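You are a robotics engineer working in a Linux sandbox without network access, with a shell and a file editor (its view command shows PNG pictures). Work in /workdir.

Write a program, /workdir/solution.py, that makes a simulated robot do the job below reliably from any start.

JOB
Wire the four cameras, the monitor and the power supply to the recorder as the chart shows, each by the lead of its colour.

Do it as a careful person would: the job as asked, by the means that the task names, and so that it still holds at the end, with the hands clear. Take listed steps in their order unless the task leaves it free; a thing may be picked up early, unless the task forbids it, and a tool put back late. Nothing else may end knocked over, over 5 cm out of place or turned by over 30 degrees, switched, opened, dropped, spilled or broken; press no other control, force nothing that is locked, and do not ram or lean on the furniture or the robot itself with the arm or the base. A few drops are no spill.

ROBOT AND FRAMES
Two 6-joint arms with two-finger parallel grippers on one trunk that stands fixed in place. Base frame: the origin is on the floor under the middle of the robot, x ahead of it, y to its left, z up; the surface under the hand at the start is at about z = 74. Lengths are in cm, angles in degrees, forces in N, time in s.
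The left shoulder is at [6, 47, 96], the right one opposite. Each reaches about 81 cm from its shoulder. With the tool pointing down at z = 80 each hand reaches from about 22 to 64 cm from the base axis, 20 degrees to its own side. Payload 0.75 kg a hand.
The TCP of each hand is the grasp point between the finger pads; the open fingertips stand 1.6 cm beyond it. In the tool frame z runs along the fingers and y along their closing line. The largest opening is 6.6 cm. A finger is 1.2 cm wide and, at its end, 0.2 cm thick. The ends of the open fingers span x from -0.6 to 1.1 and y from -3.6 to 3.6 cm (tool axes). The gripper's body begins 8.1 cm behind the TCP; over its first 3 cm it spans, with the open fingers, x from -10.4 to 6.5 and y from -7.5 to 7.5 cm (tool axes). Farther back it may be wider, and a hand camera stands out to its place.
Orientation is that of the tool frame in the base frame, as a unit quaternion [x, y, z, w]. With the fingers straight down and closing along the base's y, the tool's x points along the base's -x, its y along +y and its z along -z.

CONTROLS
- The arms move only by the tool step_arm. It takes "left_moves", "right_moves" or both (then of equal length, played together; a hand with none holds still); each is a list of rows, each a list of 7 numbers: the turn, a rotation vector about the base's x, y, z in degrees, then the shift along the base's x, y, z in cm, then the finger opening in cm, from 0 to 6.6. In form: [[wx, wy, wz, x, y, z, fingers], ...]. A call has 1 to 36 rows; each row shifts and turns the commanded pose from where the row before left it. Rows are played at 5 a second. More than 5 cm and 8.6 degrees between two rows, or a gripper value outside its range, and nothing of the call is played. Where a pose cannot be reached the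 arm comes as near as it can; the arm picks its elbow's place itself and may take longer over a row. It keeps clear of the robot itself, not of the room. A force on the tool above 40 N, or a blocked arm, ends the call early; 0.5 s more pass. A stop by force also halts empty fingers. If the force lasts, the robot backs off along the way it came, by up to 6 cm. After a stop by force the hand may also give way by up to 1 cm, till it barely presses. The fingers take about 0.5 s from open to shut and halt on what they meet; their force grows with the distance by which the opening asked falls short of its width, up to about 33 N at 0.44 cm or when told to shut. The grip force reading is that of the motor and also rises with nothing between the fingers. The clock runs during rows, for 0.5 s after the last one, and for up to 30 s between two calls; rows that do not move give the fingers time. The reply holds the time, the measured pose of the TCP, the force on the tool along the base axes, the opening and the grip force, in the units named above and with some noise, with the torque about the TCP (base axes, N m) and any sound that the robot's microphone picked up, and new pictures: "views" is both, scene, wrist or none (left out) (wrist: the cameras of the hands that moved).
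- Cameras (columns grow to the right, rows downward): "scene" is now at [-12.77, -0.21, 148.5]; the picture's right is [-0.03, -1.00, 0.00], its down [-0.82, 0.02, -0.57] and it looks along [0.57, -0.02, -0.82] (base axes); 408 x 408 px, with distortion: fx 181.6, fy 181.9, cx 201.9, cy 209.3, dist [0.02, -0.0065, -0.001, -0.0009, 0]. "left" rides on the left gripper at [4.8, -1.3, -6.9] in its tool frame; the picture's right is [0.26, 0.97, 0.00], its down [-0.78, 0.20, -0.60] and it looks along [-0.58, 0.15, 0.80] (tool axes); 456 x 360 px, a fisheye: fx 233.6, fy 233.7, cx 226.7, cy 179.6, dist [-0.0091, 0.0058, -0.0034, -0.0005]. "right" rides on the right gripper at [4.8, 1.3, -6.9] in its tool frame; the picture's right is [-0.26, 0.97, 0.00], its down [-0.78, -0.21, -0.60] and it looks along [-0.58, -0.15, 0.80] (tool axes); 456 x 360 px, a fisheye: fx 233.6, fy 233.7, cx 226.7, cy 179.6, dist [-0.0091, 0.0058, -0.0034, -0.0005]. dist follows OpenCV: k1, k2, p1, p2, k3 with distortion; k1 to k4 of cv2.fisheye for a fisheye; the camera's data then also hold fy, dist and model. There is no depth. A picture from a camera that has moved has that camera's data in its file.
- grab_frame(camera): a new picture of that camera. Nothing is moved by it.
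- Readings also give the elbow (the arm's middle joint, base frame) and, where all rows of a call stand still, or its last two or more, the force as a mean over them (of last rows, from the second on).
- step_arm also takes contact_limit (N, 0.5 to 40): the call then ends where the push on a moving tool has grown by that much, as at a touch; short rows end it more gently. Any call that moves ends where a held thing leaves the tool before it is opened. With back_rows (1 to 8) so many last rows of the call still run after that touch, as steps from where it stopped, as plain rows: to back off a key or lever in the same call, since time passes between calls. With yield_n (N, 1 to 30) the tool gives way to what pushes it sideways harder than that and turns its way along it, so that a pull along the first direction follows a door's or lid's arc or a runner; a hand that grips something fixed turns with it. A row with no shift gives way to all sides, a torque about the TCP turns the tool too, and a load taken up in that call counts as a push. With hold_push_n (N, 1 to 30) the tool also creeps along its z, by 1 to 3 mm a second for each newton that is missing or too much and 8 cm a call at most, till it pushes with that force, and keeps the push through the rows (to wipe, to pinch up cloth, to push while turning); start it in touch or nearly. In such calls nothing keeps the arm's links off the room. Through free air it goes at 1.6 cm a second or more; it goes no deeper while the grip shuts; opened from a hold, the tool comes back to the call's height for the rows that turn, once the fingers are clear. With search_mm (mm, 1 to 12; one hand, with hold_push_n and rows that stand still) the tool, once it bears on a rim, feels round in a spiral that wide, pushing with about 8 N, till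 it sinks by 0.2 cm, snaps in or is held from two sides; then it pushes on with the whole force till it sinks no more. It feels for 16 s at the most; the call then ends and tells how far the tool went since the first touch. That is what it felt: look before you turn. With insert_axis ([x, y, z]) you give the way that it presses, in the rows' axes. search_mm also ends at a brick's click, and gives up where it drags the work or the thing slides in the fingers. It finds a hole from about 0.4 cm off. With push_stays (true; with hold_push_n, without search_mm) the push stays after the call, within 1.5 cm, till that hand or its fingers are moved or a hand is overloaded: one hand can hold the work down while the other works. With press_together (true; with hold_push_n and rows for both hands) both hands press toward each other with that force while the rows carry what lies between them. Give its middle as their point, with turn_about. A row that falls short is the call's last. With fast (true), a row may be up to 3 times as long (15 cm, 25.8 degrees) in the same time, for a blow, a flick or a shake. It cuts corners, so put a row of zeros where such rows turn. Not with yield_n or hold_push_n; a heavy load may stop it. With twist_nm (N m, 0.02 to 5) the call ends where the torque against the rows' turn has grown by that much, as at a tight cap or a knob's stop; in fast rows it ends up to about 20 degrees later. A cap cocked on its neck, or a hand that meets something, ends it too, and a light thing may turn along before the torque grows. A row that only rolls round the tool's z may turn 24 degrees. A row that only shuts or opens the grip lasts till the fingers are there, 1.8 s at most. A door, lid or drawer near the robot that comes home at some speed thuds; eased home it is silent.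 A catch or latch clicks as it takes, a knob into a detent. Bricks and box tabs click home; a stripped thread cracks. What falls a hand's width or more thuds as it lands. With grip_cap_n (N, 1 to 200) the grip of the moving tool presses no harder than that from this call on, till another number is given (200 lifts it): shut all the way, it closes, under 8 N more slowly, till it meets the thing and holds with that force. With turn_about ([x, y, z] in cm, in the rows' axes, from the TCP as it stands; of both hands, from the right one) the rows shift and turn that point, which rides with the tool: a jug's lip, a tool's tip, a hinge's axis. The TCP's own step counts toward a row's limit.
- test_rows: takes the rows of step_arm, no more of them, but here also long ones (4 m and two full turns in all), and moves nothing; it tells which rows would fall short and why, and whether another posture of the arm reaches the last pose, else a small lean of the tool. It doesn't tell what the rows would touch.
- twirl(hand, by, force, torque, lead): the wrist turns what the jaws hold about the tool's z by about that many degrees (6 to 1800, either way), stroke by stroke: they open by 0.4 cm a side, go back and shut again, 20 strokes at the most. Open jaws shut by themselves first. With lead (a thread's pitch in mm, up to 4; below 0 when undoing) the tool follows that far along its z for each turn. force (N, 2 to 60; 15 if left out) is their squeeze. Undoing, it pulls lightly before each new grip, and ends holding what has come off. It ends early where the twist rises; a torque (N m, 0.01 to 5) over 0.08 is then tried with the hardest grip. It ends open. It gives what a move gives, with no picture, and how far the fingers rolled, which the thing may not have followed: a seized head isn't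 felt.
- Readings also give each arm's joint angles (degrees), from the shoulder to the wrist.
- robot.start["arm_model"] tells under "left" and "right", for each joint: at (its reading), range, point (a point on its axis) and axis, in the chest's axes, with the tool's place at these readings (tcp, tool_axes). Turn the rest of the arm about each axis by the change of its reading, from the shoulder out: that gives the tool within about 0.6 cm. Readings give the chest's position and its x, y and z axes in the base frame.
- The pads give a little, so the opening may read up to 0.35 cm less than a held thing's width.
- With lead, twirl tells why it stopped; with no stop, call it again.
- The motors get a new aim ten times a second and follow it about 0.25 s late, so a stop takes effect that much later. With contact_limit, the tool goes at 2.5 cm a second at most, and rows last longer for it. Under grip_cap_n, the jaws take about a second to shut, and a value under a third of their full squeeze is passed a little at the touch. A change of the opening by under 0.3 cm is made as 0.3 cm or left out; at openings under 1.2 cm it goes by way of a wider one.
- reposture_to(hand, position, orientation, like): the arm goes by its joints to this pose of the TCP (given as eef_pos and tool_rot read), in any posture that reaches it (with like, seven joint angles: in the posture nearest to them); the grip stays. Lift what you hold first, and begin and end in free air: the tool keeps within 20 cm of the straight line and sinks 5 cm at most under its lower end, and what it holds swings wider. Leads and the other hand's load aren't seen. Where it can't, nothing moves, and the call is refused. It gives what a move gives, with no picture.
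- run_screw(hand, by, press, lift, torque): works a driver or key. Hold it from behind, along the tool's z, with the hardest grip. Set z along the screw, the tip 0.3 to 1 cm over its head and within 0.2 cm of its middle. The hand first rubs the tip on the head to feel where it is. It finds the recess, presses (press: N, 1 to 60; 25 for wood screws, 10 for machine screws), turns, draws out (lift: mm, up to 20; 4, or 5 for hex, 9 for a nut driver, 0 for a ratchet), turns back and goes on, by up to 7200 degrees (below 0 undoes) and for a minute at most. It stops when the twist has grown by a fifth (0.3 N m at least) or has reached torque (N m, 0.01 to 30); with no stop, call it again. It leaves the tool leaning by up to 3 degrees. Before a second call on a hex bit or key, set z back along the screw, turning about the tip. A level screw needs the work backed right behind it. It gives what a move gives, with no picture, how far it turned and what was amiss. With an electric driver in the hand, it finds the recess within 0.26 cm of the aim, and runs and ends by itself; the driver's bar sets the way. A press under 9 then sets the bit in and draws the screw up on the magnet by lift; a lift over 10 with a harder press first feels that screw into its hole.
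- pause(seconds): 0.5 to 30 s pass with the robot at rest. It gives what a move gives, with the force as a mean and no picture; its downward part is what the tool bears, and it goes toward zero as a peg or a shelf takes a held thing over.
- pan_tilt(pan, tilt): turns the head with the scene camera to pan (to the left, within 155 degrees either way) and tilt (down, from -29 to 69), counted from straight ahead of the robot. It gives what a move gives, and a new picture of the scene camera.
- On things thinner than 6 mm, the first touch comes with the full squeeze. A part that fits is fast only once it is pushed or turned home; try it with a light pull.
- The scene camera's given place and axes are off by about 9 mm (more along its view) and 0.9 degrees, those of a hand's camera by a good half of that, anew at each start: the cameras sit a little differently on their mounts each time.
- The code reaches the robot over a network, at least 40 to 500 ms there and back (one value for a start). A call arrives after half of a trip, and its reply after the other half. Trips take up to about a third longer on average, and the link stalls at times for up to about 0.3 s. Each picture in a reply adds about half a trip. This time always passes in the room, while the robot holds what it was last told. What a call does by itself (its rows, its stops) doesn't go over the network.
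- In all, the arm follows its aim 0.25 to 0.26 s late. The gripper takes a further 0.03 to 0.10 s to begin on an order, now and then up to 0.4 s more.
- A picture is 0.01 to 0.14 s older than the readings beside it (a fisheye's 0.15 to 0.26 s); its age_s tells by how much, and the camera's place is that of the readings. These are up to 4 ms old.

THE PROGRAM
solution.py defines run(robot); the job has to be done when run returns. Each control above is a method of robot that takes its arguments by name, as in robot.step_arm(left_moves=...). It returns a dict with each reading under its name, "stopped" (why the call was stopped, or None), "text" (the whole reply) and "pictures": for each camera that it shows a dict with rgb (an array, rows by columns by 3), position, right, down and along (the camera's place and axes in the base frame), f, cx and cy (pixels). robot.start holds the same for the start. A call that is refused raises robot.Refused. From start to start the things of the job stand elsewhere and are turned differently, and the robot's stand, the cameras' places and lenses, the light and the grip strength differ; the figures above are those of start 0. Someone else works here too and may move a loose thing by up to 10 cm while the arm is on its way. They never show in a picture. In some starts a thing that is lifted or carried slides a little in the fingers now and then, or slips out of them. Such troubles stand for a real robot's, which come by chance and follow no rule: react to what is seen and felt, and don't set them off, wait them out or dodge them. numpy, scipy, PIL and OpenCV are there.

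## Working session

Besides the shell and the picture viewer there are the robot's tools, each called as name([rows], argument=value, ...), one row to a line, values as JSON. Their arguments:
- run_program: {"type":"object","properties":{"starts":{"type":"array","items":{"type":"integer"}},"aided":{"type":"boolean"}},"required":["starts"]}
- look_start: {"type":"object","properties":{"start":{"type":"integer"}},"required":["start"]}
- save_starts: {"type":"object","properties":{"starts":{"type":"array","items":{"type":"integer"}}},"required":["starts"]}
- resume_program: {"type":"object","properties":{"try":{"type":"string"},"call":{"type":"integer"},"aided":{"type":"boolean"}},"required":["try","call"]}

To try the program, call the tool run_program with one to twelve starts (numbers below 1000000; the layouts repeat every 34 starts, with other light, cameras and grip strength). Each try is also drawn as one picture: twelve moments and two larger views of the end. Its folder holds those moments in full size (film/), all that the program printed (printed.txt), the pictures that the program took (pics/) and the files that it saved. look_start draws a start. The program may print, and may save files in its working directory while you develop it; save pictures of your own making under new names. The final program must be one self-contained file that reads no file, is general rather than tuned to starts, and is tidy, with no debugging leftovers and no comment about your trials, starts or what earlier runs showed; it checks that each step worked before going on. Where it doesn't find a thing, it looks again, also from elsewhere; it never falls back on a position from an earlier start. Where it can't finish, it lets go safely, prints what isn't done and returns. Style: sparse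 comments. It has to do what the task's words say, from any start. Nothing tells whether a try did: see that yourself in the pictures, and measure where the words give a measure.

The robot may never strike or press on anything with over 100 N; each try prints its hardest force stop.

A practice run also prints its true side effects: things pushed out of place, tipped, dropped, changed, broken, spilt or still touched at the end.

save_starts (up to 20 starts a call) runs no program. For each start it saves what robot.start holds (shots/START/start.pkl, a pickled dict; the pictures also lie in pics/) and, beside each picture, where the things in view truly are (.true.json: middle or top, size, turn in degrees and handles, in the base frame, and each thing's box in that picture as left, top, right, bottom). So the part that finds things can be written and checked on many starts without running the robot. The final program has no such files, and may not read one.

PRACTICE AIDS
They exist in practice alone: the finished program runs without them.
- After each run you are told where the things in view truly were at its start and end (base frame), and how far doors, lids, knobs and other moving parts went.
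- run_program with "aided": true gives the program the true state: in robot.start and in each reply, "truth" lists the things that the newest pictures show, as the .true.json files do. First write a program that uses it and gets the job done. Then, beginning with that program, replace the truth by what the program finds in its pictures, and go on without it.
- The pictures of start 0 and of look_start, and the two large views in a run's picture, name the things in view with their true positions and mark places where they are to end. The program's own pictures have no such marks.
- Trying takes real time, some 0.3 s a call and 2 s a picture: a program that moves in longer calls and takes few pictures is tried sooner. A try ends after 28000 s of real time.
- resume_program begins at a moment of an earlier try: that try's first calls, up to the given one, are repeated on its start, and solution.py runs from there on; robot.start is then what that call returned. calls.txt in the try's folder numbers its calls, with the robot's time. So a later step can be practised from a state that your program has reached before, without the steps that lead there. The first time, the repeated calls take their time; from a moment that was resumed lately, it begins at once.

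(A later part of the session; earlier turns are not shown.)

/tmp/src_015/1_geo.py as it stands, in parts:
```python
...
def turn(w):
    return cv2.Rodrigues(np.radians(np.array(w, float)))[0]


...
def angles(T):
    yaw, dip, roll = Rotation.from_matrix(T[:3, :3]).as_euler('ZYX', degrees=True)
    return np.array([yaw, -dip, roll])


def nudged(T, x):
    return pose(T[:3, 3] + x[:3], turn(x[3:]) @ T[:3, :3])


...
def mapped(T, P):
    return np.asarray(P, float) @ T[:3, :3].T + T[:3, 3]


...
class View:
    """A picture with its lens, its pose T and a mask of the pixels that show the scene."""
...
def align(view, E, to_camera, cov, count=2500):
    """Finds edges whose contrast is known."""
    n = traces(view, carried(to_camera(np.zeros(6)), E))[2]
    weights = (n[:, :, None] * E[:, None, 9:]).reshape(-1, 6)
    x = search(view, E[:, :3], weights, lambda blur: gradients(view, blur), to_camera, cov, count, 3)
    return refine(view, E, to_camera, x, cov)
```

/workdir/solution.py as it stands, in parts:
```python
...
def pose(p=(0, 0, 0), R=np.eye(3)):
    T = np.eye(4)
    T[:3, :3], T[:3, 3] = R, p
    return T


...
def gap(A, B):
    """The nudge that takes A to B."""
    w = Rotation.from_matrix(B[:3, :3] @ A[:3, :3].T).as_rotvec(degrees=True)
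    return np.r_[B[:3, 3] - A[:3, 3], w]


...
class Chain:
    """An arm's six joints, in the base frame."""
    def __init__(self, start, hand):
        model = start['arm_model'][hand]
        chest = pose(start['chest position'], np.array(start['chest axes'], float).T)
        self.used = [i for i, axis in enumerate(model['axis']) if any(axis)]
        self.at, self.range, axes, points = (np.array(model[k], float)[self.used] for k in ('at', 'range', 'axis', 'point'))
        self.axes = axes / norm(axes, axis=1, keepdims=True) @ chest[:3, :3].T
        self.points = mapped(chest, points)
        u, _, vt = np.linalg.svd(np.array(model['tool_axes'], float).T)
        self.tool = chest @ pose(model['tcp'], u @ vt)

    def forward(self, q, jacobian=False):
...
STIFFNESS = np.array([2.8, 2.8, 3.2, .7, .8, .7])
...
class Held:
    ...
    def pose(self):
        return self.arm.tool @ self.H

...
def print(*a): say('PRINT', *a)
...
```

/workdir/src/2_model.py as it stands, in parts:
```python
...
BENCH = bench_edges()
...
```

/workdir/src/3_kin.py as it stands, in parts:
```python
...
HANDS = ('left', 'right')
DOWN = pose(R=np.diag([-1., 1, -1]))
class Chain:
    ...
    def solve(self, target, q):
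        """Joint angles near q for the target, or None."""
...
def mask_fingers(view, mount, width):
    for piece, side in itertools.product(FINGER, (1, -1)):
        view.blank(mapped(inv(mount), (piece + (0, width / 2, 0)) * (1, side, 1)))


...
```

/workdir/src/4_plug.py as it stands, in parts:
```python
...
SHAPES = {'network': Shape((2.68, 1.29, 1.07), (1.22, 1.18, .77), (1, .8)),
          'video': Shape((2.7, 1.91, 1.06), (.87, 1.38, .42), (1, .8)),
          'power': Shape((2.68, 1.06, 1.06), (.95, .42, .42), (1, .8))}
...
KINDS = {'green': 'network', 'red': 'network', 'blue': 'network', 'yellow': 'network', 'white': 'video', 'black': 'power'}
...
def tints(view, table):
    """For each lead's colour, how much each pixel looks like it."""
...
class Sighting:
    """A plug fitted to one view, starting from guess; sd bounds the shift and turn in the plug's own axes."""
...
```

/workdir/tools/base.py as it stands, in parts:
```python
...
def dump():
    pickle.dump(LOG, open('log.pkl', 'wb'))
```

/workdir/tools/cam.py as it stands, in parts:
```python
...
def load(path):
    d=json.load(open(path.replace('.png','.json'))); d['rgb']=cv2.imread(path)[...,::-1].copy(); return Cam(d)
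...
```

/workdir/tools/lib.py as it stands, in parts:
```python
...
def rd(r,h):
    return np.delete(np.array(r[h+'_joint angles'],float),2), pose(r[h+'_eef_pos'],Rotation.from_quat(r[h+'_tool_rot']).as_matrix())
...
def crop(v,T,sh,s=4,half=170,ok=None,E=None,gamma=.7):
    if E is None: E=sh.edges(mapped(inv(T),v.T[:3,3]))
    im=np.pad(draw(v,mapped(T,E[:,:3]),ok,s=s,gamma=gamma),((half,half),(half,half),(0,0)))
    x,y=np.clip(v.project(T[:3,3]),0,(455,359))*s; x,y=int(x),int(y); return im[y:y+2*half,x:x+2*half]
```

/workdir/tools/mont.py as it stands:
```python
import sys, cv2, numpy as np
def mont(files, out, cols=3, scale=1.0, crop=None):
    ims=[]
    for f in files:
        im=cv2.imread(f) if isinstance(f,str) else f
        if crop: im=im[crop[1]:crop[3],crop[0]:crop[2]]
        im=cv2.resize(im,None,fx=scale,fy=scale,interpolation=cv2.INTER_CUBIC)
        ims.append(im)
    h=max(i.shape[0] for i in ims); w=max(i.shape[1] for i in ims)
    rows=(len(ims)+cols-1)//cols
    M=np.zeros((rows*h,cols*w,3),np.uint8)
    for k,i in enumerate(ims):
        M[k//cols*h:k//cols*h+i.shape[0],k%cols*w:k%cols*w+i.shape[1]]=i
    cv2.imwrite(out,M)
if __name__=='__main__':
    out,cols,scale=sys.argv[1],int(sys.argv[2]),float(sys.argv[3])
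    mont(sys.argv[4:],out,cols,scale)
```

```bash
cd /workdir && cat > /tmp/xh.py <<'E'


import pickle
np.set_printoptions(precision=2, suppress=True, linewidth=190)
class X:
    def __init__(s, robot, hand, S0):
        s.robot, s.h, s.ch, s.log = robot, hand, Chain(S0, hand), []
        s.r = robot.start; s.off = np.zeros(6)
    @property
    def q(s): return np.delete(np.array(s.r[s.h + '_joint angles'], float), 2)
    @property
    def read(s): return pose(s.r[s.h + '_eef_pos'], Rotation.from_quat(s.r[s.h + '_tool_rot']).as_matrix())
    @property
    def w(s): return np.r_[s.r.get(s.h + '_mean force', s.r[s.h + '_wrist_force']), s.r[s.h + '_torque']]
    def JT(s, w):
        J = s.ch.forward(s.q, True)[1]
        return J[:3].T @ w[:3] * 1.8 / np.pi + J[3:].T @ w[3:]
    def call(s, tag, rows, pic=False, **kw):
        s.r = s.robot.step_arm(**{s.h + '_moves': [[float(v) for v in r] for r in rows]}, views='none', **kw)
        p = s.robot.grab_frame(camera=s.h) if pic else {}
        tr = [(x['centre'], x['yaw'], x['tilt']) for x in p.get('truth') or [] if 'plug' in x['name'] and norm(np.array(x['centre']) - s.read[:3, 3]) < 3]
        s.log.append((tag, s.r, p))
        print(tag, 't%.1f' % s.r['t'], gap(s.T0, s.read), 'dq', (s.q - s.q0).round(1), 'w', s.w.round(1), 'tau', -s.JT(s.w).round(1), tr, s.r.get('heard') or '', (s.r['stopped'] or '')[11:70])
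    def rows(s, dqs, grip=0, start=None):
        P = [s.ch.forward(s.q0 + d) for d in [s.off] + list(dqs)]; s.off = dqs[-1]
        return [[*gap(A, B)[3:], *gap(A, B)[:3], grip] for A, B in zip(P, P[1:])]
    def zero(s): s.q0, s.T0 = s.q, s.read
    def save(s): pickle.dump(s.log, open('x.pkl', 'wb'))
Z = [0.] * 7
E
cat > /tmp/x6.py <<'E'
def run(robot):
    x = X(robot, 'right', S0); x.zero()
    x.call('base', [Z] * 3, True)
    lever = x.read[:3, :3] @ np.array([.3, 0, 1.9]) / 100
    x.off = -x.JT(x.w) / STIFFNESS
    for F in (0, 6, 12, 18, 24, 0):
        tau = x.JT(np.r_[F, 0, 0, np.cross(lever, (F, 0, 0))]); print('  want', tau)
        d = tau / STIFFNESS
        x.call('F%d' % F, x.rows(np.linspace(x.off, d, 5)[1:]) + [Z] * 3, True)
        if x.r['stopped']: x.off = x.q - x.q0
    x.save()
E
cat > tools/xb.sh <<'E'
#!/bin/sh
# xb.sh RUN experiment.py : resume-experiment build
cd /workdir; python3 - "$1" > /tmp/s0.py <<'P'
import pickle,sys
s=pickle.load(open('/workdir/runs/%s/calls.pkl'%sys.argv[1],'rb'))[0][2]
print('\nS0 =',repr({k:s[k] for k in ('arm_model','chest position','chest axes')}))
P
cat src/[1-9]*.py /tmp/s0.py /tmp/xh.py $2 > solution.py; python3 -m py_compile solution.py
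E
chmod +x tools/xb.sh; tools/xb.sh 019_start6 /tmp/x6.py; head -c 300 /tmp/s0.py
```

```text
S0 = {'arm_model': {'left': {'at': [35.93, 11.21, 0.0, 81.07, -0.03, 88.57, 35.68], 'range': [[-175.0, 175.0], [-104.0, 70.0], [0.0, 0.0], [2.0, 178.0], [-175.0, 175.0], [-105.0, 126.0], [-175.0, 175.0]], 'point': [[6.0, 47.0, -4.8], [6.0, 47.0, 0.0], [6.0, 47.0, 0.0], [15.45, 40.15, 28.27], [31.64
```

resume_program(try="019_start6", call=106, aided=true)

```text
start 6: the program ran to its end; ended at 269 s after 14 calls; force stops 12, the hardest at 52 N; side effects: kit lead blue a is still touched; picture: runs/020_start6/film.png
truly, at the start (base frame, cm): green network lead middle [22.0, -4.8, 74.3]; green network plug middle [19.7, 17.3, 74.6], turned 6.0 degrees; green network plug middle [24.4, -26.9, 74.6], turned -174.0 degrees; white video lead middle [25.1, 4.5, 74.3]; white video plug middle [25.1, 26.5, 74.6], turned 0.0 degrees; white video plug middle [25.1, -17.6, 74.6], turned 180.0 degrees; red network lead middle [28.8, -1.2, 74.3]; red network plug middle [28.9, 21.1, 74.6], turned 0.0 degrees; red network plug middle [28.6, -23.4, 74.6], turned 180.0 degrees; blue network lead middle [36.7, -7.3, 74.3]; blue network plug middle [30.9, 14.2, 74.6], turned 11.0 degrees; blue network plug middle [42.7, -28.7, 74.6], turned -167.0 degrees; black power lead middle [34.5, -12.7, 74.4]; black power plug middle [34.7, 9.3, 74.7], turned -5.0 degrees; black power plug middle [37.0, -34.5, 74.6], turned -172.0 degrees; yellow network lead middle [35.8, 5.8, 74.5]
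truly, at the end (base frame, cm): green network lead middle [22.0, -4.8, 74.3]; green network plug middle [19.7, 17.3, 74.6], turned 6.0 degrees; green network plug middle [24.4, -26.9, 74.6], turned -174.0 degrees; white video lead middle [25.1, 4.5, 74.3]; white video plug middle [25.1, 26.5, 74.6], turned 0.0 degrees; white video plug middle [25.1, -17.6, 74.6], turned 180.0 degrees; red network lead middle [27.2, -1.4, 74.3]; red network plug middle [28.9, 20.8, 74.6], turned -4.0 degrees; red network plug middle [27.8, -23.5, 74.6], turned -170.0 degrees; blue network lead middle [33.0, -14.7, 76.0]; blue network plug middle [43.1, -3.4, 77.7], turned -89.0 degrees; blue network plug middle [43.7, -25.6, 77.8], turned -89.0 degrees; black power lead middle [30.5, -14.5, 74.7]; black power plug middle [30.6, 7.0, 74.7], turned 4.0 degrees; black power plug middle [36.5, -34.4, 74.6], turned -144.0 degrees; yellow network lead middle [31.6, 0.9, 74.4]
base t254.3 [ 0.    0.    0.    0.02 -0.   -0.11] dq [0. 0. 0. 0. 0. 0.] w [-9.1  0.6  1.   0.2 -0.   0.2] tau [-4.4 -0.1 -1.  -1.2 -0.2  0.1] [([43.0, -3.4, 77.7], -89.0, 93)]  
  want [0. 0. 0. 0. 0. 0.]
F0 t256.8 [ 0.02  0.01  0.03  0.35  0.59 -0.06] dq [-0.3 -0.1 -0.1  1.1 -0.1 -0.9] w [ 4.6 13.1  0.9 -0.2 -0.   0.1] tau [-2.8  2.7  4.6  0.1  2.7  0.1] [([43.0, -3.4, 77.7], -88.0, 92)]  
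  want [-2.64 -0.63 -1.14 -0.91 -0.44 -0.  ]
F6 t259.1 [ 0.03 -0.02  0.04  0.32  0.59  0.06] dq [-0.3 -0.1 -0.1  1.   0.  -0.9] w [-10.2  -4.5  -1.6   0.4   0.2   0.1] tau [-2.9 -2.3 -3.3 -1.6 -1.3 -0.1] [([43.0, -3.4, 77.7], -88.0, 92)]  
  want [-5.28 -1.26 -2.28 -1.82 -0.89 -0.  ]
F12 t261.5 [ 0.12 -0.01  0.04  0.35  0.23 -0.05] dq [-0.3 -0.1  0.   0.6 -0.3 -0.5] w [-13.   -3.1   0.1   0.2   0.5  -0.1] tau [-4.4 -1.7 -3.2 -2.1 -1.5 -0.2] [([43.1, -3.4, 77.7], -88.0, 92)]  
  want [-7.92 -1.89 -3.42 -2.72 -1.31 -0.  ]
F18 t263.9 [ 0.15 -0.01  0.04  0.38  0.01 -0.16] dq [-0.2 -0.1  0.1  0.3 -0.3 -0.2] w [-18.1  -3.    0.6   0.1   0.8  -0.3] tau [-6.6 -2.2 -4.3 -3.  -2.  -0.3] [([43.1, -3.4, 77.7], -89.0, 92)]  
  want [-10.56  -2.52  -4.56  -3.63  -1.73  -0.  ]
F24 t266.2 [ 0.16 -0.01  0.06  0.23 -0.24  0.05] dq [-0.2 -0.1  0.1  0.  -0.3 -0.1] w [-28.2 -14.4  -0.2   0.4   0.8  -0.4] tau [-6.8 -5.  -9.2 -4.  -4.6 -0.5] [([43.1, -3.4, 77.7], -89.0, 92)]  
  want [0. 0. 0. 0. 0. 0.]
F0 t268.6 [ 0.14  0.04  0.04  0.49  0.23 -0.14] dq [-0.3 -0.1 -0.1  0.7 -0.3 -0.4] w [ 4.6 12.1 -0.5 -0.1 -0.   0.1] tau [-2.5  1.8  3.9  0.   2.5  0.1] [([43.1, -3.4, 77.7], -89.0, 92)]
```

```bash
cd /workdir && cat > tools/xfit.py <<'E'
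# xfit.py BASE_RUN VIEWNO XRUN colour : true tool pose of experiment pictures
exec(open('/workdir/tools/lib.py').read())
L=pickle.load(open('runs/%s/log.pkl'%sys.argv[1],'rb'))[int(sys.argv[2])]; X=pickle.load(open('runs/%s/x.pkl'%sys.argv[3],'rb')); col=sys.argv[4]
mount=L['mount']; T0=L['view']['T']@inv(mount); h=L['hand']; B=L['bench']
H=inv(T0)@L['fits'][-1][3]
f6=lambda T: np.r_[T[:3,3],angles(T)]
print('ref', f6(T0@DOWN), 'plug', f6(T0@H))
ims=[]
for tag,r,p in X:
    if not p: continue
    v=View(p['pictures'][h]); read=rd(r,h)[1]; d=gap(L['read'],read); guess=nudged(T0,d)
    mask_fingers(v,mount,r[h+'_grip_width'])
    to=lambda x: inv(nudged(guess,x)@mount)
    sight=(guess@mount)[:3,3]-BENCH[:,:3]; E=BENCH[(BENCH[:,0]<0)|(-sight[:,0]>.25*norm(sight,axis=1))]
    x,cov,ag,sh=align(v,E,to,np.diag(np.array([.3,.3,.3,2,2,2])**2),4000)
    T=nudged(guess,x); v.T=T@mount; v.tints=tints(v,L['view']['table'])
    s=Sighting(v,col,T@H,(.22,.1,.2,2.5,5,2))
    print('%-6s'%tag,'read',d,'hidden',x,'%d/%d'%(ag.sum(),sh.sum()),'tool',angles(T@DOWN).round(1),'plug',f6(s.T),'%.2f'%s.match)
    ims.append(crop(v,s.T,SHAPES[KINDS[col]],3,180,gamma=.7)[::-1,::-1].copy())
mont(ims,'v/a.png',4)
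E
python3 tools/xfit.py 019_start6 26 020_start6 blue
```

```text
ref [-3.77 -1.64  4.61 -0.82 21.21  0.72] plug [-3.71 -1.63  3.45  0.69 -0.34  0.21]
base   read [ 1.6  -0.19  0.15 -3.98  0.23  1.81] hidden [-0.01  0.07 -0.06 -0.11  0.01 -0.07] 105/132 tool [ 2.5 20.9 -3.7] plug [-2.16 -1.84  3.58  1.39  0.26 -2.54] 0.75
F0     read [ 1.62 -0.18  0.18 -3.64  0.82  1.89] hidden [-0.01  0.05 -0.06 -0.1   0.11 -0.11] 106/128 tool [ 2.4 20.2 -3.3] plug [-2.16 -1.85  3.6   1.2  -0.88 -1.78] 0.71
F6     read [ 1.63 -0.21  0.19 -3.66  0.81  2.  ] hidden [-0.02  0.06 -0.07 -0.08  0.09 -0.13] 105/128 tool [ 2.5 20.2 -3.3] plug [-2.14 -1.87  3.59  1.26 -0.39 -2.08] 0.88
F12    read [ 1.72 -0.2   0.19 -3.64  0.46  1.88] hidden [-0.03  0.05 -0.08 -0.01  0.08 -0.07] 111/127 tool [ 2.4 20.6 -3.2] plug [-2.05 -1.87  3.59  1.76  0.35 -2.81] 0.62
F18    read [ 1.75 -0.2   0.19 -3.62  0.23  1.76] hidden [-0.05  0.06 -0.08 -0.05  0.1  -0.04] 109/127 tool [ 2.3 20.8 -3.2] plug [-2.07 -1.84  3.62  1.5  -0.03 -1.68] 0.74
F24    read [ 1.76 -0.2   0.21 -3.77 -0.02  1.96] hidden [-0.05  0.07 -0.09 -0.01  0.11 -0.09] 111/127 tool [ 2.5 21.1 -3.3] plug [-2.05 -1.85  3.65  1.04 -3.19 -2.76] 0.70
F0     read [ 1.74 -0.15  0.19 -3.51  0.46  1.79] hidden [-0.01  0.02 -0.05 -0.08  0.08 -0.1 ] 110/128 tool [ 2.2 20.6 -3.1] plug [-2.02 -1.85  3.61  1.47 -0.25 -1.75] 0.75
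```

```bash
cd /workdir && cat > /tmp/x6.py <<'E'
def run(robot):
    x = X(robot, 'right', S0); x.zero()
    lever = x.read[:3, :3] @ np.array([.3, 0, 1.9]) / 100
    tip = x.read[:3, 3] + lever * 100 * [0, 0, 1] + [2.3, 0, 0]
    R = turn((3.3, 0, -2.2)); T = pose(tip + R @ (x.read[:3, 3] - tip), R @ x.read[:3, :3])
    base = x.ch.solve(x.ch.forward(x.q) @ inv(x.read) @ T, x.q) - x.q; print('base', base)
    x.off = np.array([-1.3, 0, 0, -1.2, 0, 0])
    for F in (0, 12, 18, 24, 28, 32):
        tau = x.JT(np.r_[F, 0, 0, np.cross(lever, (F, 0, 0))])
        d = base + tau / STIFFNESS
        x.call('F%d' % F, x.rows(np.linspace(x.off, d, 4)[1:]) + [Z] * 3, True)
        if x.r['stopped']: x.off = x.q - x.q0
        if x.r.get('heard'): break
    x.save()
E
tools/xb.sh 019_start6 /tmp/x6.py
```

```text
(no output)
```

resume_program(try="019_start6", call=106, aided=true)

```text
start 6: the program ran to its end; ended at 265 s after 12 calls; force stops 1, the hardest at 40 N; side effects: kit lead blue a is still touched; picture: runs/021_start6/film.png
truly, at the start (base frame, cm): green network lead middle [22.0, -4.8, 74.3]; green network plug middle [19.7, 17.3, 74.6], turned 6.0 degrees; green network plug middle [24.4, -26.9, 74.6], turned -174.0 degrees; white video lead middle [25.1, 4.5, 74.3]; white video plug middle [25.1, 26.5, 74.6], turned 0.0 degrees; white video plug middle [25.1, -17.6, 74.6], turned 180.0 degrees; red network lead middle [28.8, -1.2, 74.3]; red network plug middle [28.9, 21.1, 74.6], turned 0.0 degrees; red network plug middle [28.6, -23.4, 74.6], turned 180.0 degrees; blue network lead middle [36.7, -7.3, 74.3]; blue network plug middle [30.9, 14.2, 74.6], turned 11.0 degrees; blue network plug middle [42.7, -28.7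, 74.6], turned -167.0 degrees; black power lead middle [34.5, -12.7, 74.4]; black power plug middle [34.7, 9.3, 74.7], turned -5.0 degrees; black power plug middle [37.0, -34.5, 74.6], turned -172.0 degrees; yellow network lead middle [35.8, 5.8, 74.5]
truly, at the end (base frame, cm): green network lead middle [22.0, -4.8, 74.3]; green network plug middle [19.7, 17.3, 74.6], turned 6.0 degrees; green network plug middle [24.4, -26.9, 74.6], turned -174.0 degrees; white video lead middle [25.1, 4.5, 74.3]; white video plug middle [25.1, 26.5, 74.6], turned 0.0 degrees; white video plug middle [25.1, -17.6, 74.6], turned 180.0 degrees; red network lead middle [27.2, -1.4, 74.3]; red network plug middle [28.9, 20.8, 74.6], turned -4.0 degrees; red network plug middle [27.8, -23.5, 74.6], turned -170.0 degrees; blue network lead middle [33.4, -14.6, 76.0]; blue network plug middle [43.7, -3.3, 77.7], turned -90.0 degrees; blue network plug middle [43.7, -25.6, 77.8], turned -89.0 degrees; black power lead middle [30.8, -14.5, 74.7]; black power plug middle [30.7, 7.0, 74.7], turned 7.0 degrees; black power plug middle [36.4, -34.4, 74.6], turned -143.0 degrees; yellow network lead middle [31.9, 0.9, 74.4]
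base [-0.47 -1.27  2.57  0.63 -3.47  2.82]
F0 t254.9 [ 0.05  0.05  0.01  3.46  0.38 -2.25] dq [-0.7 -1.1  2.   1.6 -3.1  2.1] w [ 1.8 12.6  2.6 -0.4 -0.  -0. ] tau [-3.8  3.2  4.3 -0.2  2.2  0.1] [([43.0, -3.3, 77.7], -91.0, 93)]  
F12 t257.1 [ 0.1   0.    0.02  3.51  0.27 -2.48] dq [-0.7 -1.2  2.2  1.4 -3.3  2.3] w [-20.  -12.2  -0.8   0.2   0.4  -0.1] tau [-4.2 -4.1 -7.3 -2.4 -3.6 -0.2] [([43.1, -3.3, 77.7], -91.0, 93)]  
F18 t259.3 [ 0.58 -0.01  0.1   3.53 -0.78 -1.88] dq [-0.9 -1.2  2.2  0.2 -4.1  2.4] w [-18.2  -6.1  -3.7  -0.1   0.7  -0.3] tau [-5.5 -5.2 -6.7 -2.8 -2.8 -0.2] [([43.6, -3.3, 77.7], -91.0, 92)]  
F24 t261.4 [ 0.76 -0.02  0.12  3.45 -1.11 -1.42] dq [-0.9 -1.1  2.2 -0.4 -4.3  2.3] w [-25.  -11.4  -2.8   0.2   0.8  -0.2] tau [-6.6 -6.  -9.  -3.5 -4.  -0.2] [([43.7, -3.3, 77.7], -90.0, 92)]  
F28 t262.9 [ 0.72  0.07  0.06  3.21 -1.23 -1.35] dq [-0.8 -0.9  1.9 -0.5 -4.   2.3] w [4.6 6.9 1.1 0.4 0.1 0.1] tau [-0.6  2.3  3.3  0.1  1.9 -0.1] [([43.7, -3.3, 77.7], -90.0, 92)]  row 3 (right hand): the force on the tool passed its limit 
F32 t265.1 [ 0.73 -0.02  0.14  2.65 -2.18 -0.75] dq [-0.5 -1.1  2.4 -2.  -4.3  2.9] w [-23.1  -7.9  -4.3  -0.    0.9  -0.4] tau [-6.8 -6.3 -8.2 -3.7 -3.4 -0.4] [([43.7, -3.3, 77.7], -90.0, 92)]
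```

```bash
cd /workdir && python3 - <<'E'
import pickle
X=pickle.load(open('runs/021_start6/x.pkl','rb'))
for tag,r,p in X:
    print(tag,[k for k in r if not k.startswith(('left','right'))],[l[:150] for l in r['text'].split('\n') if not l.startswith(('left','right','truth','chest','head p'))], p.get('heard'), [l[:100] for l in p['text'].split('\n') if 'heard' in l])
print([t for t in p['truth'] if 'blue' in t['name']])
E
python3 tools/xfit.py 019_start6 26 021_start6 blue; cat runs/021_start6/calls.txt | tail -14 | cut -c1-200
```

```text
F0 ['stopped', 'text', 't', 'chest position', 'chest axes', 'head pan, tilt', 'stops so far', 'truth', 'pictures'] ['t: 254.9', 'stops so far: 12, the hardest at 52 N'] None []
F12 ['stopped', 'text', 't', 'chest position', 'chest axes', 'head pan, tilt', 'stops so far', 'truth', 'pictures'] ['t: 257.1', 'stops so far: 12, the hardest at 52 N'] None []
F18 ['stopped', 'text', 't', 'chest position', 'chest axes', 'head pan, tilt', 'stops so far', 'truth', 'pictures'] ['t: 259.3', 'stops so far: 12, the hardest at 52 N'] None []
F24 ['stopped', 'text', 't', 'chest position', 'chest axes', 'head pan, tilt', 'stops so far', 'truth', 'pictures'] ['t: 261.4', 'stops so far: 12, the hardest at 52 N'] None []
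F28 ['stopped', 'text', 't', 'chest position', 'chest axes', 'head pan, tilt', 'stops so far', 'stopped in row 3 (right hand)', 'truth', 'pictures'] ['t: 262.9', 'stops so far: 13, the hardest at 52 N', 'stopped in row 3 (right hand): the force on the tool passed its limit at 40 N (the readings are from after the stop); the commanded pose is now the me'] None []
F32 ['stopped', 'text', 't', 'chest position', 'chest axes', 'head pan, tilt', 'stops so far', 'truth', 'pictures'] ['t: 265.1', 'stops so far: 13, the hardest at 52 N'] None []
[{'name': 'blue network lead', 'centre': [33.4, -14.6, 76.0], 'corners': [[30.3, -22.4, 76.1], [41.4, -25.6, 77.8], [41.4, -3.3, 77.7], [31.5, -5.9, 75.3]], 'top_z': 77.8}, {'name': 'blue network plug', 'centre': [43.7, -3.3, 77.7], 'size': [1.4, 1.2, 5.1], 'yaw': -90.0, 'tilt': 92, 'foot_top_z': [77.1, 78.4]}, {'name': 'blue network plug', 'centre': [43.7, -25.6, 77.8], 'size': [1.4, 1.2, 5.1], 'yaw': -89.0, 'tilt': 90, 'foot_top_z': [77.2, 78.4]}]
ref [-3.77 -1.64  4.61 -0.82 21.21  0.72] plug [-3.71 -1.63  3.45  0.69 -0.34  0.21]
F0     read [ 1.65 -0.14  0.16 -0.53  0.63 -0.31] hidden [-0.03  0.01 -0.07 -0.03  0.16 -0.09] 102/126 tool [-1.  20.4  0.1] plug [-2.09 -1.79  3.48 -1.83 -1.35 -0.32] 0.76
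F12    read [ 1.7  -0.19  0.17 -0.48  0.53 -0.54] hidden [-0.04  0.05 -0.09  0.03  0.09  0.05] 99/130 tool [-1.1 20.6  0.2] plug [-2.05 -1.77  3.53 -1.02  0.66 -0.24] 0.83
F18    read [ 2.18 -0.2   0.25 -0.47 -0.54  0.02] hidden [-0.02  0.09 -0.13  0.05  0.11  0.1 ] 121/142 tool [-0.5 21.6  0.3] plug [-1.61 -1.76  3.62  0.05  0.55  0.03] 0.68
F24    read [ 2.36 -0.21  0.27 -0.56 -0.89  0.47] hidden [-0.06  0.09 -0.14  0.    0.03 -0.  ] 126/147 tool [-0.1 22.1  0.1] plug [-1.44 -1.77  3.62  0.36  1.16 -0.32] 0.61
F28    read [ 2.32 -0.12  0.21 -0.81 -1.    0.53] hidden [-0.02 -0.   -0.08  0.01  0.06 -0.02] 125/147 tool [ 0.  22.2 -0.1] plug [-1.44 -1.78  3.62  0.2   0.93 -0.47] 0.65
F32    read [ 2.33 -0.21  0.29 -1.38 -1.96  1.1 ] hidden [-0.02  0.09 -0.13  0.12  0.09 -0.  ] 128/145 tool [ 0.8 23.1 -0.6] plug [-1.43 -1.78  3.64  0.57  0.28 -1.27] 0.61
105 235.4 s step_arm
106 253.0 s step_arm
107 254.9 s step_arm
108 255.1 s grab_frame
109 257.1 s step_arm
110 257.3 s grab_frame
111 259.3 s step_arm
112 259.4 s grab_frame
113 261.4 s step_arm
114 261.6 s grab_frame
115 262.9 s step_arm
116 263.1 s grab_frame
117 265.1 s step_arm
118 265.3 s grab_frame
```

```bash
cd /workdir && grep -h -E 'depth|press|heard' runs/015_start27/trace.txt | cut -c1-130 | tail -22; echo; grep -h -E 'depth|press|heard' runs/015_start13/trace.txt | cut -c1-130 | sed -n '18,62p'; cat runs/0[12]*/trace.txt | grep -o 'heard[^|]*' | sed 's/stopped.*//' | sort | uniq -c
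```

```text
257  556 press (18) -> x 0.68 F [-0.7  5.4  3. ] q [ 55.  47.  77. -44.  41.  81.]
258  558    . heard: snap 
258  558 press (24) -> x 1.09 F [-0.1  3.3  3.5] q [ 55.  47.  76. -44.  41.  81.]
275  603 depth 0.50 tip [-0.1   0.21]
276  605 press (12) -> x 0.72 F [-4.5  1.6  3.6] q [ 30.  30. 104. -18.  33.  46.]
277  606    . heard: snap stopped in row 4 (left hand): the force on the tool passed its limit at 40 N (the readings are from afte
277  606 press (18) -> x 0.88 F [ 1.9 -0.7  3.6] q [ 30.  30. 103. -18.  33.  46.]
297  655 depth 0.36 tip [-0.08 -0.05]
298  657 press (12) -> x 0.55 F [ 4.5 -8.4  2.1] q [ 54.  51.  66. -32.  47.  71.]
299  659    . heard: snap 
299  659 press (18) -> x 0.74 F [-7.2  8.5  2.9] q [ 53.  52.  65. -31.  48.  70.]
317  698 depth 0.92 tip [-0.   -0.11]
318  700    . heard: snap 
318  700 press (12) -> x 1.13 F [-4.7  4.2  1.6] q [ 49.  43.  83. -36.  41.  75.]
335  746 depth 0.69 tip [0.05 0.  ]
336  747 press (12) -> x 0.75 F [ 5.7 10.8  2.2] q [ 56.  53.  64. -39.  46.  72.]
337  749 press (18) -> x 0.75 F [-5.5 -3.7  3.2] q [ 56.  53.  63. -38.  47.  71.]
338  750 press (24) -> x 0.81 F [4.  8.6 1.9] q [ 56.  54.  63. -38.  47.  72.]
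339  751 press (30) -> x 0.81 F [3.7 9.6 1.5] q [ 57.  54.  63. -39.  48.  72.]
340  752 press (36) -> x 0.83 F [0.2 3.  2. ] q [ 57.  54.  62. -40.  48.  73.]
341  754    . heard: snap stopped in row 6 (right hand): the force on the tool passed its limit at 40 N (the readings are from aft
341  754 press (42) -> x 1.06 F [-2.2 -2.9 -0.5] q [ 57.  54.  62. -42.  48.  74.]

186  404 depth 0.56 tip [-0.12 -0.97]
187  405 press (12) -> x 0.55 F [-2.4  3.3  1. ] q [ 53.  42.  83. -25.  44.  61.]
188  408 press (18) -> x 0.63 F [-7.7  9.6  1.8] q [ 53.  43.  82. -25.  45.  60.]
189  410 press (24) -> x 0.77 F [-0.7 -1.   0.3] q [ 53.  43.  82. -25.  44.  60.]
190  411 press (30) -> x 0.96 F [-0.9  2.3  1.9] q [ 53.  43.  82. -26.  44.  60.]
191  412 press (36) -> x 1.32 F [-4.5  6.1  1.9] q [ 53.  44.  82. -28.  44.  62.]
192  413 press (42) -> x 2.18 F [1.5 1.  2.8] q [ 53.  44.  82. -30.  44.  63.]
198  443 depth 1.91 tip [-0.15 -0.56]
199  445 press (12) -> x 1.90 F [ -2.  -11.3   0.1] q [ 61.  45.  98. -97.  46. 130.]
200  447 press (18) -> x 1.93 F [-7.3 -2.3  2.1] q [ 61.  45.  98. -96.  46. 129.]
201  449 press (24) -> x 2.01 F [-8.1 -6.5  2.7] q [ 60.  45.  97. -96.  45. 128.]
202  450 press (30) -> x 2.15 F [-2.4  3.3  1. ] q [ 61.  46.  96. -95.  47. 127.]
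203  452 press (36) -> x 2.16 F [-1.2 -1.9  1. ] q [ 61.  46.  96. -96.  47. 127.]
204  455 press (42) -> x 2.18 F [-3.7  1.4  0.8] q [ 61.  47.  95. -95.  46. 126.]
210  479 depth 1.91 tip [-1.18  0.76]
211  480 press (12) -> x 1.87 F [-2.9  4.6  0.7] q [ 60.  43.  97. -92.  43. 122.]
212  483 press (18) -> x 1.91 F [ 0.7 -2.9 -1.8] q [ 60.  43.  96. -93.  43. 122.]
213  485 press (24) -> x 1.89 F [-4.4  3.4  0.1] q [ 60.  44.  96. -93.  43. 121.]
214  487 press (30) -> x 1.91 F [-3.7 -1.4 -4.7] q [ 60.  44.  96. -93.  42. 121.]
215  489 press (36) -> x 1.91 F [-6.2  1.7  0.2] q [ 61.  44.  95. -93.  42. 121.]
216  491 press (42) -> x 1.87 F [-3.2  5.4  1.7] q [ 61.  45.  95. -93.  44. 122.]
289  608 depth 0.54 tip [-0.13 -0.02]
290  609    . heard: snap stopped in row 4 (left hand): the force on the tool passed its limit at 40 N (the readings are from afte
290  609 press (12) -> x 0.95 F [-1.2 -0.5  5.4] q [ 10.  21. 121.  -5.  30.   8.]
309  656 depth 0.34 tip [-0.06  0.28]
310  658 press (12) -> x 0.58 F [-6.6 -3.6  1.5] q [ 45.  29. 109. -45.  30.  75.]
311  660 press (18) -> x 0.65 F [-1.7  1.6  2.8] q [ 46.  29. 109. -46.  30.  76.]
312  661 press (24) -> x 0.69 F [ 0.4 -1.8  4.6] q [ 46.  29. 109. -46.  30.  76.]
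313  662    . heard: snap stopped in row 4 (left hand): the force on the tool passed its limit at 40 N (the readings are from afte
313  662 press (30) -> x 0.74 F [-2.1  1.3  1.2] q [ 46.  29. 109. -46.  30.  76.]
335  704 depth 0.82 tip [-0.06 -0.03]
336  706    . heard: snap 
336  706 press (12) -> x 1.29 F [ 4.4 -1.4 -1.7] q [ 22.  24. 113.  -6.  38.  20.]
405  817 depth 0.64 tip [ 0.02 -0.27]
406  820 press (12) -> x 0.87 F [-1.2  1.1  2.2] q [47. 43. 75. -8. 61. 44.]
407  822 press (18) -> x 1.34 F [-7.1  7.4 -1. ] q [46. 44. 74. -7. 61. 44.]
408  823    . heard: snap stopped in row 4 (left hand): the force on the tool passed its limit at 40 N (the readings are from afte
408  823 press (24) -> x 1.98 F [-1.1  2.8 -1.1] q [46. 44. 74. -9. 60. 44.]
     25 heard: snap 
```

```bash
cd /workdir && cat > /tmp/x6.py <<'E'
def run(robot):
    x = X(robot, 'right', S0); x.zero()
    lever = x.read[:3, :3] @ np.array([.3, 0, 1.9]) / 100
    tip = x.read[:3, 3] + lever * 100 * [0, 0, 1] + [2.3, 0, 0]
    R = turn((3.3, 0, -2.2)); T = pose(tip + R @ (x.read[:3, 3] - tip), R @ x.read[:3, :3])
    base = x.ch.solve(x.ch.forward(x.q) @ inv(x.read) @ T, x.q) - x.q; print('base', base)
    x.off = np.array([-1.3, 0, 0, -1.2, 0, 0])
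    for F in (0, 12, 18, 24, 0, -5, -10, -14, -18, 24, 0, -5, -10, -14, -18):
        tau = x.JT(np.r_[F, 0, 0, np.cross(lever, (F, 0, 0))])
        d = base + tau / STIFFNESS
        x.call('F%d' % F, x.rows(np.linspace(x.off, d, 4)[1:]) + [Z] * 3, F in (24, 0))
        if x.r['stopped']: x.off = x.q - x.q0
    x.save()
E
tools/xb.sh 019_start6 /tmp/x6.py
```

```text
(no output)
```

resume_program(try="019_start6", call=106)

```text
start 6: the program ran to its end; ended at 283 s after 20 calls; force stops 1, the hardest at 40 N; side effects: kit lead blue a is still touched; picture: runs/022_start6/film.png
truly, at the start (base frame, cm): green network lead middle [22.0, -4.8, 74.3]; green network plug middle [19.7, 17.3, 74.6], turned 6.0 degrees; green network plug middle [24.4, -26.9, 74.6], turned -174.0 degrees; white video lead middle [25.1, 4.5, 74.3]; white video plug middle [25.1, 26.5, 74.6], turned 0.0 degrees; white video plug middle [25.1, -17.6, 74.6], turned 180.0 degrees; red network lead middle [28.8, -1.2, 74.3]; red network plug middle [28.9, 21.1, 74.6], turned 0.0 degrees; red network plug middle [28.6, -23.4, 74.6], turned 180.0 degrees; blue network lead middle [36.7, -7.3, 74.3]; blue network plug middle [30.9, 14.2, 74.6], turned 11.0 degrees; blue network plug middle [42.7, -28.7, 74.6], turned -167.0 degrees; black power lead middle [34.5, -12.7, 74.4]; black power plug middle [34.7, 9.3, 74.7], turned -5.0 degrees; black power plug middle [37.0, -34.5, 74.6], turned -172.0 degrees; yellow network lead middle [35.8, 5.8, 74.5]
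truly, at the end (base frame, cm): green network lead middle [22.0, -4.8, 74.3]; green network plug middle [19.7, 17.3, 74.6], turned 6.0 degrees; green network plug middle [24.4, -26.9, 74.6], turned -174.0 degrees; white video lead middle [25.1, 4.5, 74.3]; white video plug middle [25.1, 26.5, 74.6], turned 0.0 degrees; white video plug middle [25.1, -17.6, 74.6], turned 180.0 degrees; red network lead middle [27.2, -1.4, 74.3]; red network plug middle [28.9, 20.8, 74.6], turned -4.0 degrees; red network plug middle [27.8, -23.5, 74.6], turned -170.0 degrees; blue network lead middle [31.6, -14.2, 75.9]; blue network plug middle [39.6, -2.4, 76.9], turned -90.0 degrees; blue network plug middle [43.7, -25.6, 77.8], turned -89.0 degrees; black power lead middle [29.5, -14.3, 74.7]; black power plug middle [30.3, 7.3, 74.6], turned -12.0 degrees; black power plug middle [36.4, -34.4, 74.6], turned -143.0 degrees; yellow network lead middle [30.6, 0.9, 74.4]
e [-0.47 -1.27  2.57  0.63 -3.47  2.82]
F0 t254.9 [ 0.04  0.05  0.    3.1   0.15 -2.2 ] dq [-0.5 -1.   2.   0.9 -3.   2.4] w [ 2.2 13.   2.4 -0.4 -0.  -0. ] tau [-3.7  3.2  4.4 -0.1  2.3  0.1] []  
F12 t257.1 [ 0.16  0.03  0.06  3.35  0.04 -2.27] dq [-0.6 -1.1  2.1  1.  -3.3  2.5] w [-13.3  -0.5   1.1  -0.4   0.4  -0.3] tau [-5.3 -1.3 -2.8 -2.  -1.5 -0.2] []  
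F18 t259.0 [ 0.49  0.    0.08  3.38 -0.78 -1.67] dq [-0.8 -1.1  2.2  0.1 -4.   2.4] w [-20.8 -10.2  -2.5  -0.1   0.7  -0.2] tau [-5.2 -5.3 -7.9 -2.9 -3.7 -0.2] []  
F24 t260.9 [ 0.74 -0.05  0.12  3.43 -1.   -1.31] dq [-1.  -1.1  2.2 -0.2 -4.3  2.1] w [-27.2 -15.3  -3.    0.    0.7  -0.2] tau [ -6.1  -6.9 -10.5  -3.5  -4.9  -0.2] [] snap 
F0 t263.0 [ 0.72  0.05  0.11  3.86 -0.41 -1.82] dq [-1.1 -1.   1.8  0.8 -4.   1.8] w [ 7.8 16.4 -2.1 -0.2 -0.   0.1] tau [-2.7  1.7  5.1  0.2  3.3  0.2] []  
F-5 t265.2 [ 0.71  0.01  0.13  4.08  0.07 -1.78] dq [-1.3 -1.1  1.9  1.6 -4.1  1.1] w [ 9.8 13.8 -4.   0.4 -0.3  0.4] tau [-1.2  1.1  4.8  0.5  3.6  0.2] []  
F-10 t267.1 [ 0.69  0.    0.14  4.21  0.18 -1.87] dq [-1.4 -1.2  2.1  1.7 -4.3  1.2] w [14.6 16.4 -5.6  0.3 -0.3  0.5] tau [-0.1  1.   5.9  1.   4.4  0.3] []  
F-14 t269.0 [ 0.66  0.01  0.15  4.66  0.65 -2.49] dq [-1.5 -1.3  2.   2.4 -4.3  1.2] w [20.8 22.2 -4.5  0.4 -0.5  0.5] tau [0.5 3.1 9.1 1.6 6.  0.3] []  
F-18 t270.9 [ 0.52  0.    0.14  4.68  0.88 -2.61] dq [-1.5 -1.3  2.   2.7 -4.   1.3] w [23.9 24.3 -3.7  0.4 -0.5  0.6] tau [ 1.   4.2 10.5  2.   6.7  0.4] []  
F24 t272.6 [ 0.74  0.05  0.1   3.25 -0.89 -1.58] dq [-0.9 -0.8  1.6  0.  -3.7  2.1] w [-29.4 -19.2  -1.5   0.1   0.    0. ] tau [ -5.9  -6.3 -11.1  -3.   -5.4  -0. ] []  row 5 (right hand): the force on the tool passed its limit 
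F0 t274.7 [ 0.7   0.04  0.12  3.59 -1.   -1.52] dq [-0.9 -1.   2.  -0.1 -4.2  2.2] w [13.  16.4 -4.3 -0.2 -0.1  0.1] tau [-0.4  1.   5.4  0.8  3.6  0.1] []  
F-5 t276.9 [ 0.69  0.03  0.12  3.79 -0.88 -1.36] dq [-1.  -1.2  2.2  0.3 -4.5  1.9] w [16.8 16.3 -5.1  0.1 -0.2  0.4] tau [1.  1.2 6.2 1.3 4.2 0.3] []  
F-10 t278.8 [ 0.38  0.05  0.14  3.76  0.06 -1.96] dq [-0.9 -1.3  2.3  1.2 -3.9  1.9] w [15.2 11.1 -2.8  0.2 -0.5  0.4] tau [2.2 1.9 5.4 1.6 3.5 0.3] []  
F-14 t280.7 [-2.88  0.75 -0.69  2.66  2.93 -2.08] dq [ 1.8 -1.5  3.6  3.5 -2.2  3. ] w [ 3.6  1.8  2.   0.2 -0.2  0.1] tau [0.9 2.  2.  0.6 0.9 0. ] [] pop 
F-18 t282.6 [-3.36  0.93 -0.79  2.81  3.4  -2.29] dq [ 2.2 -1.4  3.6  4.  -2.   3.4] w [-0.2 -1.4  2.2  0.2 -0.2  0.1] tau [0.3 1.3 0.5 0.2 0.1 0. ] []
```

```bash
cd /workdir && sed -i 's/for F in (.*):/for F in (0, 12, 16, 18, 20, 22, 24, 0, -14, -20, -24):/; s/np.linspace(x.off, d, 4)\[1:\]/np.linspace(x.off, d, 9)[1:]/; s/F in (24, 0))/False)/' /tmp/x6.py && sed -i "s/'dq', (s.q - s.q0).round(1), //; s/ 'tau', -s.JT(s.w).round(1),//" /tmp/xh.py && tools/xb.sh 019_start6 /tmp/x6.py
```

```text
(no output)
```

resume_program(try="019_start6", call=106)

```text
start 6: the program ran to its end; ended at 283 s after 11 calls; force stops 1, the hardest at 40 N; side effects: kit lead blue a is still touched; kit lead blue a does not stay where it was left; picture: runs/023_start6/film.png
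truly, at the start (base frame, cm): green network lead middle [22.0, -4.8, 74.3]; green network plug middle [19.7, 17.3, 74.6], turned 6.0 degrees; green network plug middle [24.4, -26.9, 74.6], turned -174.0 degrees; white video lead middle [25.1, 4.5, 74.3]; white video plug middle [25.1, 26.5, 74.6], turned 0.0 degrees; white video plug middle [25.1, -17.6, 74.6], turned 180.0 degrees; red network lead middle [28.8, -1.2, 74.3]; red network plug middle [28.9, 21.1, 74.6], turned 0.0 degrees; red network plug middle [28.6, -23.4, 74.6], turned 180.0 degrees; blue network lead middle [36.7, -7.3, 74.3]; blue network plug middle [30.9, 14.2, 74.6], turned 11.0 degrees; blue network plug middle [42.7, -28.7, 74.6], turned -167.0 degrees; black power lead middle [34.5, -12.7, 74.4]; black power plug middle [34.7, 9.3, 74.7], turned -5.0 degrees; black power plug middle [37.0, -34.5, 74.6], turned -172.0 degrees; yellow network lead middle [35.8, 5.8, 74.5]
truly, at the end (base frame, cm): green network lead middle [22.0, -4.8, 74.3]; green network plug middle [19.7, 17.3, 74.6], turned 6.0 degrees; green network plug middle [24.4, -26.9, 74.6], turned -174.0 degrees; white video lead middle [25.1, 4.5, 74.3]; white video plug middle [25.1, 26.5, 74.6], turned 0.0 degrees; white video plug middle [25.1, -17.6, 74.6], turned -179.0 degrees; red network lead middle [27.0, -1.4, 74.3]; red network plug middle [28.9, 20.8, 74.6], turned -4.0 degrees; red network plug middle [27.8, -23.5, 74.6], turned -170.0 degrees; blue network lead middle [31.0, -14.2, 75.8]; blue network plug middle [38.1, -2.1, 76.3], turned -89.0 degrees; blue network plug middle [43.7, -25.6, 77.8], turned -89.0 degrees; black power lead middle [29.2, -14.3, 74.8]; black power plug middle [30.1, 7.2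, 74.6], turned -16.0 degrees; black power plug middle [36.4, -34.4, 74.6], turned -143.0 degrees; yellow network lead middle [30.1, 0.9, 74.4]
base [-0.47 -1.27  2.57  0.63 -3.47  2.82]
F0 t255.9 [ 0.05  0.04  0.    3.29  0.16 -1.94] w [ 2.6 13.6  1.9 -0.4  0.   0. ] []  
F12 t258.8 [ 0.1   0.01  0.02  3.44  0.27 -2.14] w [-13.3  -0.9   0.5  -0.2   0.6  -0.3] []  
F16 t261.7 [ 0.3   0.04  0.1   3.59 -0.42 -2.22] w [-15.6  -1.5  -0.2  -0.2   0.6  -0.4] []  
F18 t264.6 [ 0.6   0.03  0.1   3.7  -1.12 -2.08] w [-16.4  -2.4  -0.7  -0.2   0.6  -0.3] []  
F20 t267.5 [ 0.65  0.01  0.11  3.47 -1.   -1.54] w [-24.7 -14.2  -3.    0.    0.2   0. ] [] snap 
F22 t270.4 [ 0.68  0.    0.11  3.45 -1.11 -1.42] w [-22.2  -9.3  -3.7   0.2   0.4  -0.1] []  
F24 t273.3 [ 0.77 -0.03  0.09  3.48 -1.22 -1.53] w [-24.2 -10.   -3.8   0.2   0.5  -0.1] []  
F0 t276.2 [ 0.73 -0.01  0.1   3.93 -0.52 -1.57] w [ 5.3 12.  -4.2  0.2 -0.2  0.3] []  
F-14 t279.1 [ 0.6  -0.02  0.14  4.63  0.3  -2.26] w [24.7 27.6 -5.9  0.2 -0.4  0.5] []  
F-20 t280.2 [ 0.59 -0.03  0.17  4.88  0.3  -2.33] w [ 2.4  1.2 -1.5 -0.2  0.3 -0.1] []  row 3 (right hand): the force on the tool passed its limit 
F-24 t283.1 [-4.86  1.27 -1.41  2.04  4.79 -1.52] w [-0.4 -0.5  2.4  0.3 -0.   0. ] [] pop
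```

```bash
cd /workdir && cat > /tmp/k.py <<'E'
exec(open('tools/lib.py').read())
for run in ['015_start13','015_start27','019_start6','019_start13','019_start4','019_start24','019_start31']:
    C=pickle.load(open('runs/%s/calls.pkl'%run,'rb'))
    for h in HANDS:
        ch=Chain(C[0][2],h); rows=[]; prev=None; res=[]
        def lag(r):
            q,T=rd(r,h); Tq,J=ch.forward(q,True); F=np.array(r.get(h+'_mean force',r[h+'_wrist_force'])); M=np.array(r[h+'_torque'])
            wc=mapped(Tq,(0,0,-20)); Jw=J[:3]+np.cross(J[3:].T*np.pi/180,wc-Tq[:3,3]).T
            return np.r_[-(Jw.T@F*1.8/np.pi)[:3], -(J[3:].T@M)[3:]]
        for i,(n,kw,r) in enumerate(C):
            if h+'_joint angles' not in r: continue
            if n=='step_arm' and h+'_moves' in kw and len(kw)==2 and not r['stopped'] and prev is not None and not prev['stopped'] and r[h+'_eef_pos'][2]>77 and prev[h+'_eef_pos'][2]>77 and r[h+'_eef_pos'][0]<40 and prev[h+'_eef_pos'][0]<40:
                q0,T0=rd(prev,h); q1,T1=rd(r,h); T=ch.forward(q0)
                for row in kw[h+'_moves']: T=nudged(T,np.r_[row[3:6],row[:3]])
                qc=ch.solve(T,q1); d=norm(gap(T0,T1)[:3])
                if qc is not None and 0.2<d<7 and abs(qc-q0).max()<15: rows.append(np.r_[qc-q1,lag(r)-lag(prev),abs(lag(r)),qc-q0])
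            prev=r
        R=np.array(rows)
        if len(R)<12: continue
        c=(R[:,:6]*R[:,6:12]).sum(0)/(R[:,6:12]**2).sum(0)
        print(run[4:],h[0],len(R),'K',1/c,'res',(R[:,:6]-c*R[:,6:12]).std(0),'raw',R[:,:6].std(0),'f',np.median(R[:,12:18],0))
E
python3 /tmp/k.py
```

```text
start13 l 78 K [ 1.41  3.08  3.32 -2.17  4.44  0.59] res [0.26 1.15 0.25 0.47 1.14 0.85] raw [0.44 1.39 0.47 0.48 1.15 0.86] f [0.14 1.64 1.11 0.07 0.24 0.04]
start13 r 12 K [ 4.28  2.71  5.24  1.13 22.62 -0.54] res [0.1  0.18 0.27 0.14 0.28 0.23] raw [0.11 0.8  0.4  0.18 0.28 0.25] f [0.13 1.55 1.09 0.07 0.25 0.03]
start27 r 17 K [ 2.68  2.86  3.49  0.79  0.63 -0.68] res [0.11 0.67 0.27 0.18 0.68 0.42] raw [0.13 0.88 0.51 0.25 0.83 0.44] f [0.14 1.66 1.27 0.08 0.27 0.05]
```

```bash
cd /workdir && cat > /tmp/x7.py <<'E'
def run(robot):
    x = X(robot, 'right', S0); x.zero()
    import builtins, io, contextlib
    def mv(d, n=2):
        with contextlib.redirect_stdout(io.StringIO()): x.call(list(d), [[0, 0, 0, *(np.array(d) / n), 0]] * n + [Z] * 3)
    mv((-2.5, 0, 0))
    for k in range(3): mv((0, 0, 0))
    for axis in (1, 2, 0):
        for s in (1, -1, 1):
            for k in range(7): mv(np.eye(3)[axis] * s * (.12, .1, .25)[axis])
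    for k in range(8):
        mv((-2, 0, 0), 3); mv((2, 0, 0), 4)
    x.save()
E
tools/xb.sh 019_start6 /tmp/x7.py
```

```text
(no output)
```

resume_program(try="019_start6", call=104)

```text
start 6: the program ran to its end; ended at 379 s after 83 calls; force stops 12, the hardest at 52 N; side effects: kit lead blue a is still touched; picture: runs/024_start6/film.png
truly, at the start (base frame, cm): green network lead middle [22.0, -4.8, 74.3]; green network plug middle [19.7, 17.3, 74.6], turned 6.0 degrees; green network plug middle [24.4, -26.9, 74.6], turned -174.0 degrees; white video lead middle [25.1, 4.5, 74.3]; white video plug middle [25.1, 26.5, 74.6], turned 0.0 degrees; white video plug middle [25.1, -17.6, 74.6], turned 180.0 degrees; red network lead middle [28.8, -1.2, 74.3]; red network plug middle [28.9, 21.1, 74.6], turned 0.0 degrees; red network plug middle [28.6, -23.4, 74.6], turned 180.0 degrees; blue network lead middle [36.7, -7.3, 74.3]; blue network plug middle [30.9, 14.2, 74.6], turned 11.0 degrees; blue network plug middle [42.7, -28.7, 74.6], turned -167.0 degrees; black power lead middle [34.5, -12.7, 74.4]; black power plug middle [34.7, 9.3, 74.7], turned -5.0 degrees; black power plug middle [37.0, -34.5, 74.6], turned -172.0 degrees; yellow network lead middle [35.8, 5.8, 74.5]
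truly, at the end (base frame, cm): green network lead middle [22.0, -4.8, 74.3]; green network plug middle [19.7, 17.3, 74.6], turned 6.0 degrees; green network plug middle [24.4, -26.9, 74.6], turned -174.0 degrees; white video lead middle [25.1, 4.5, 74.3]; white video plug middle [25.1, 26.5, 74.6], turned 0.0 degrees; white video plug middle [25.1, -17.6, 74.6], turned 180.0 degrees; red network lead middle [27.2, -1.4, 74.3]; red network plug middle [28.9, 20.8, 74.6], turned -4.0 degrees; red network plug middle [27.8, -23.5, 74.6], turned -170.0 degrees; blue network lead middle [31.8, -14.4, 76.3]; blue network plug middle [39.8, -2.5, 79.3], turned -91.0 degrees; blue network plug middle [43.7, -25.6, 77.8], turned -89.0 degrees; black power lead middle [29.5, -14.4, 74.8]; black power plug middle [28.9, 7.3, 74.6], turned -4.0 degrees; black power plug middle [36.5, -34.4, 74.6], turned -146.0 degrees; yellow network lead middle [30.2, 0.9, 74.4]
```

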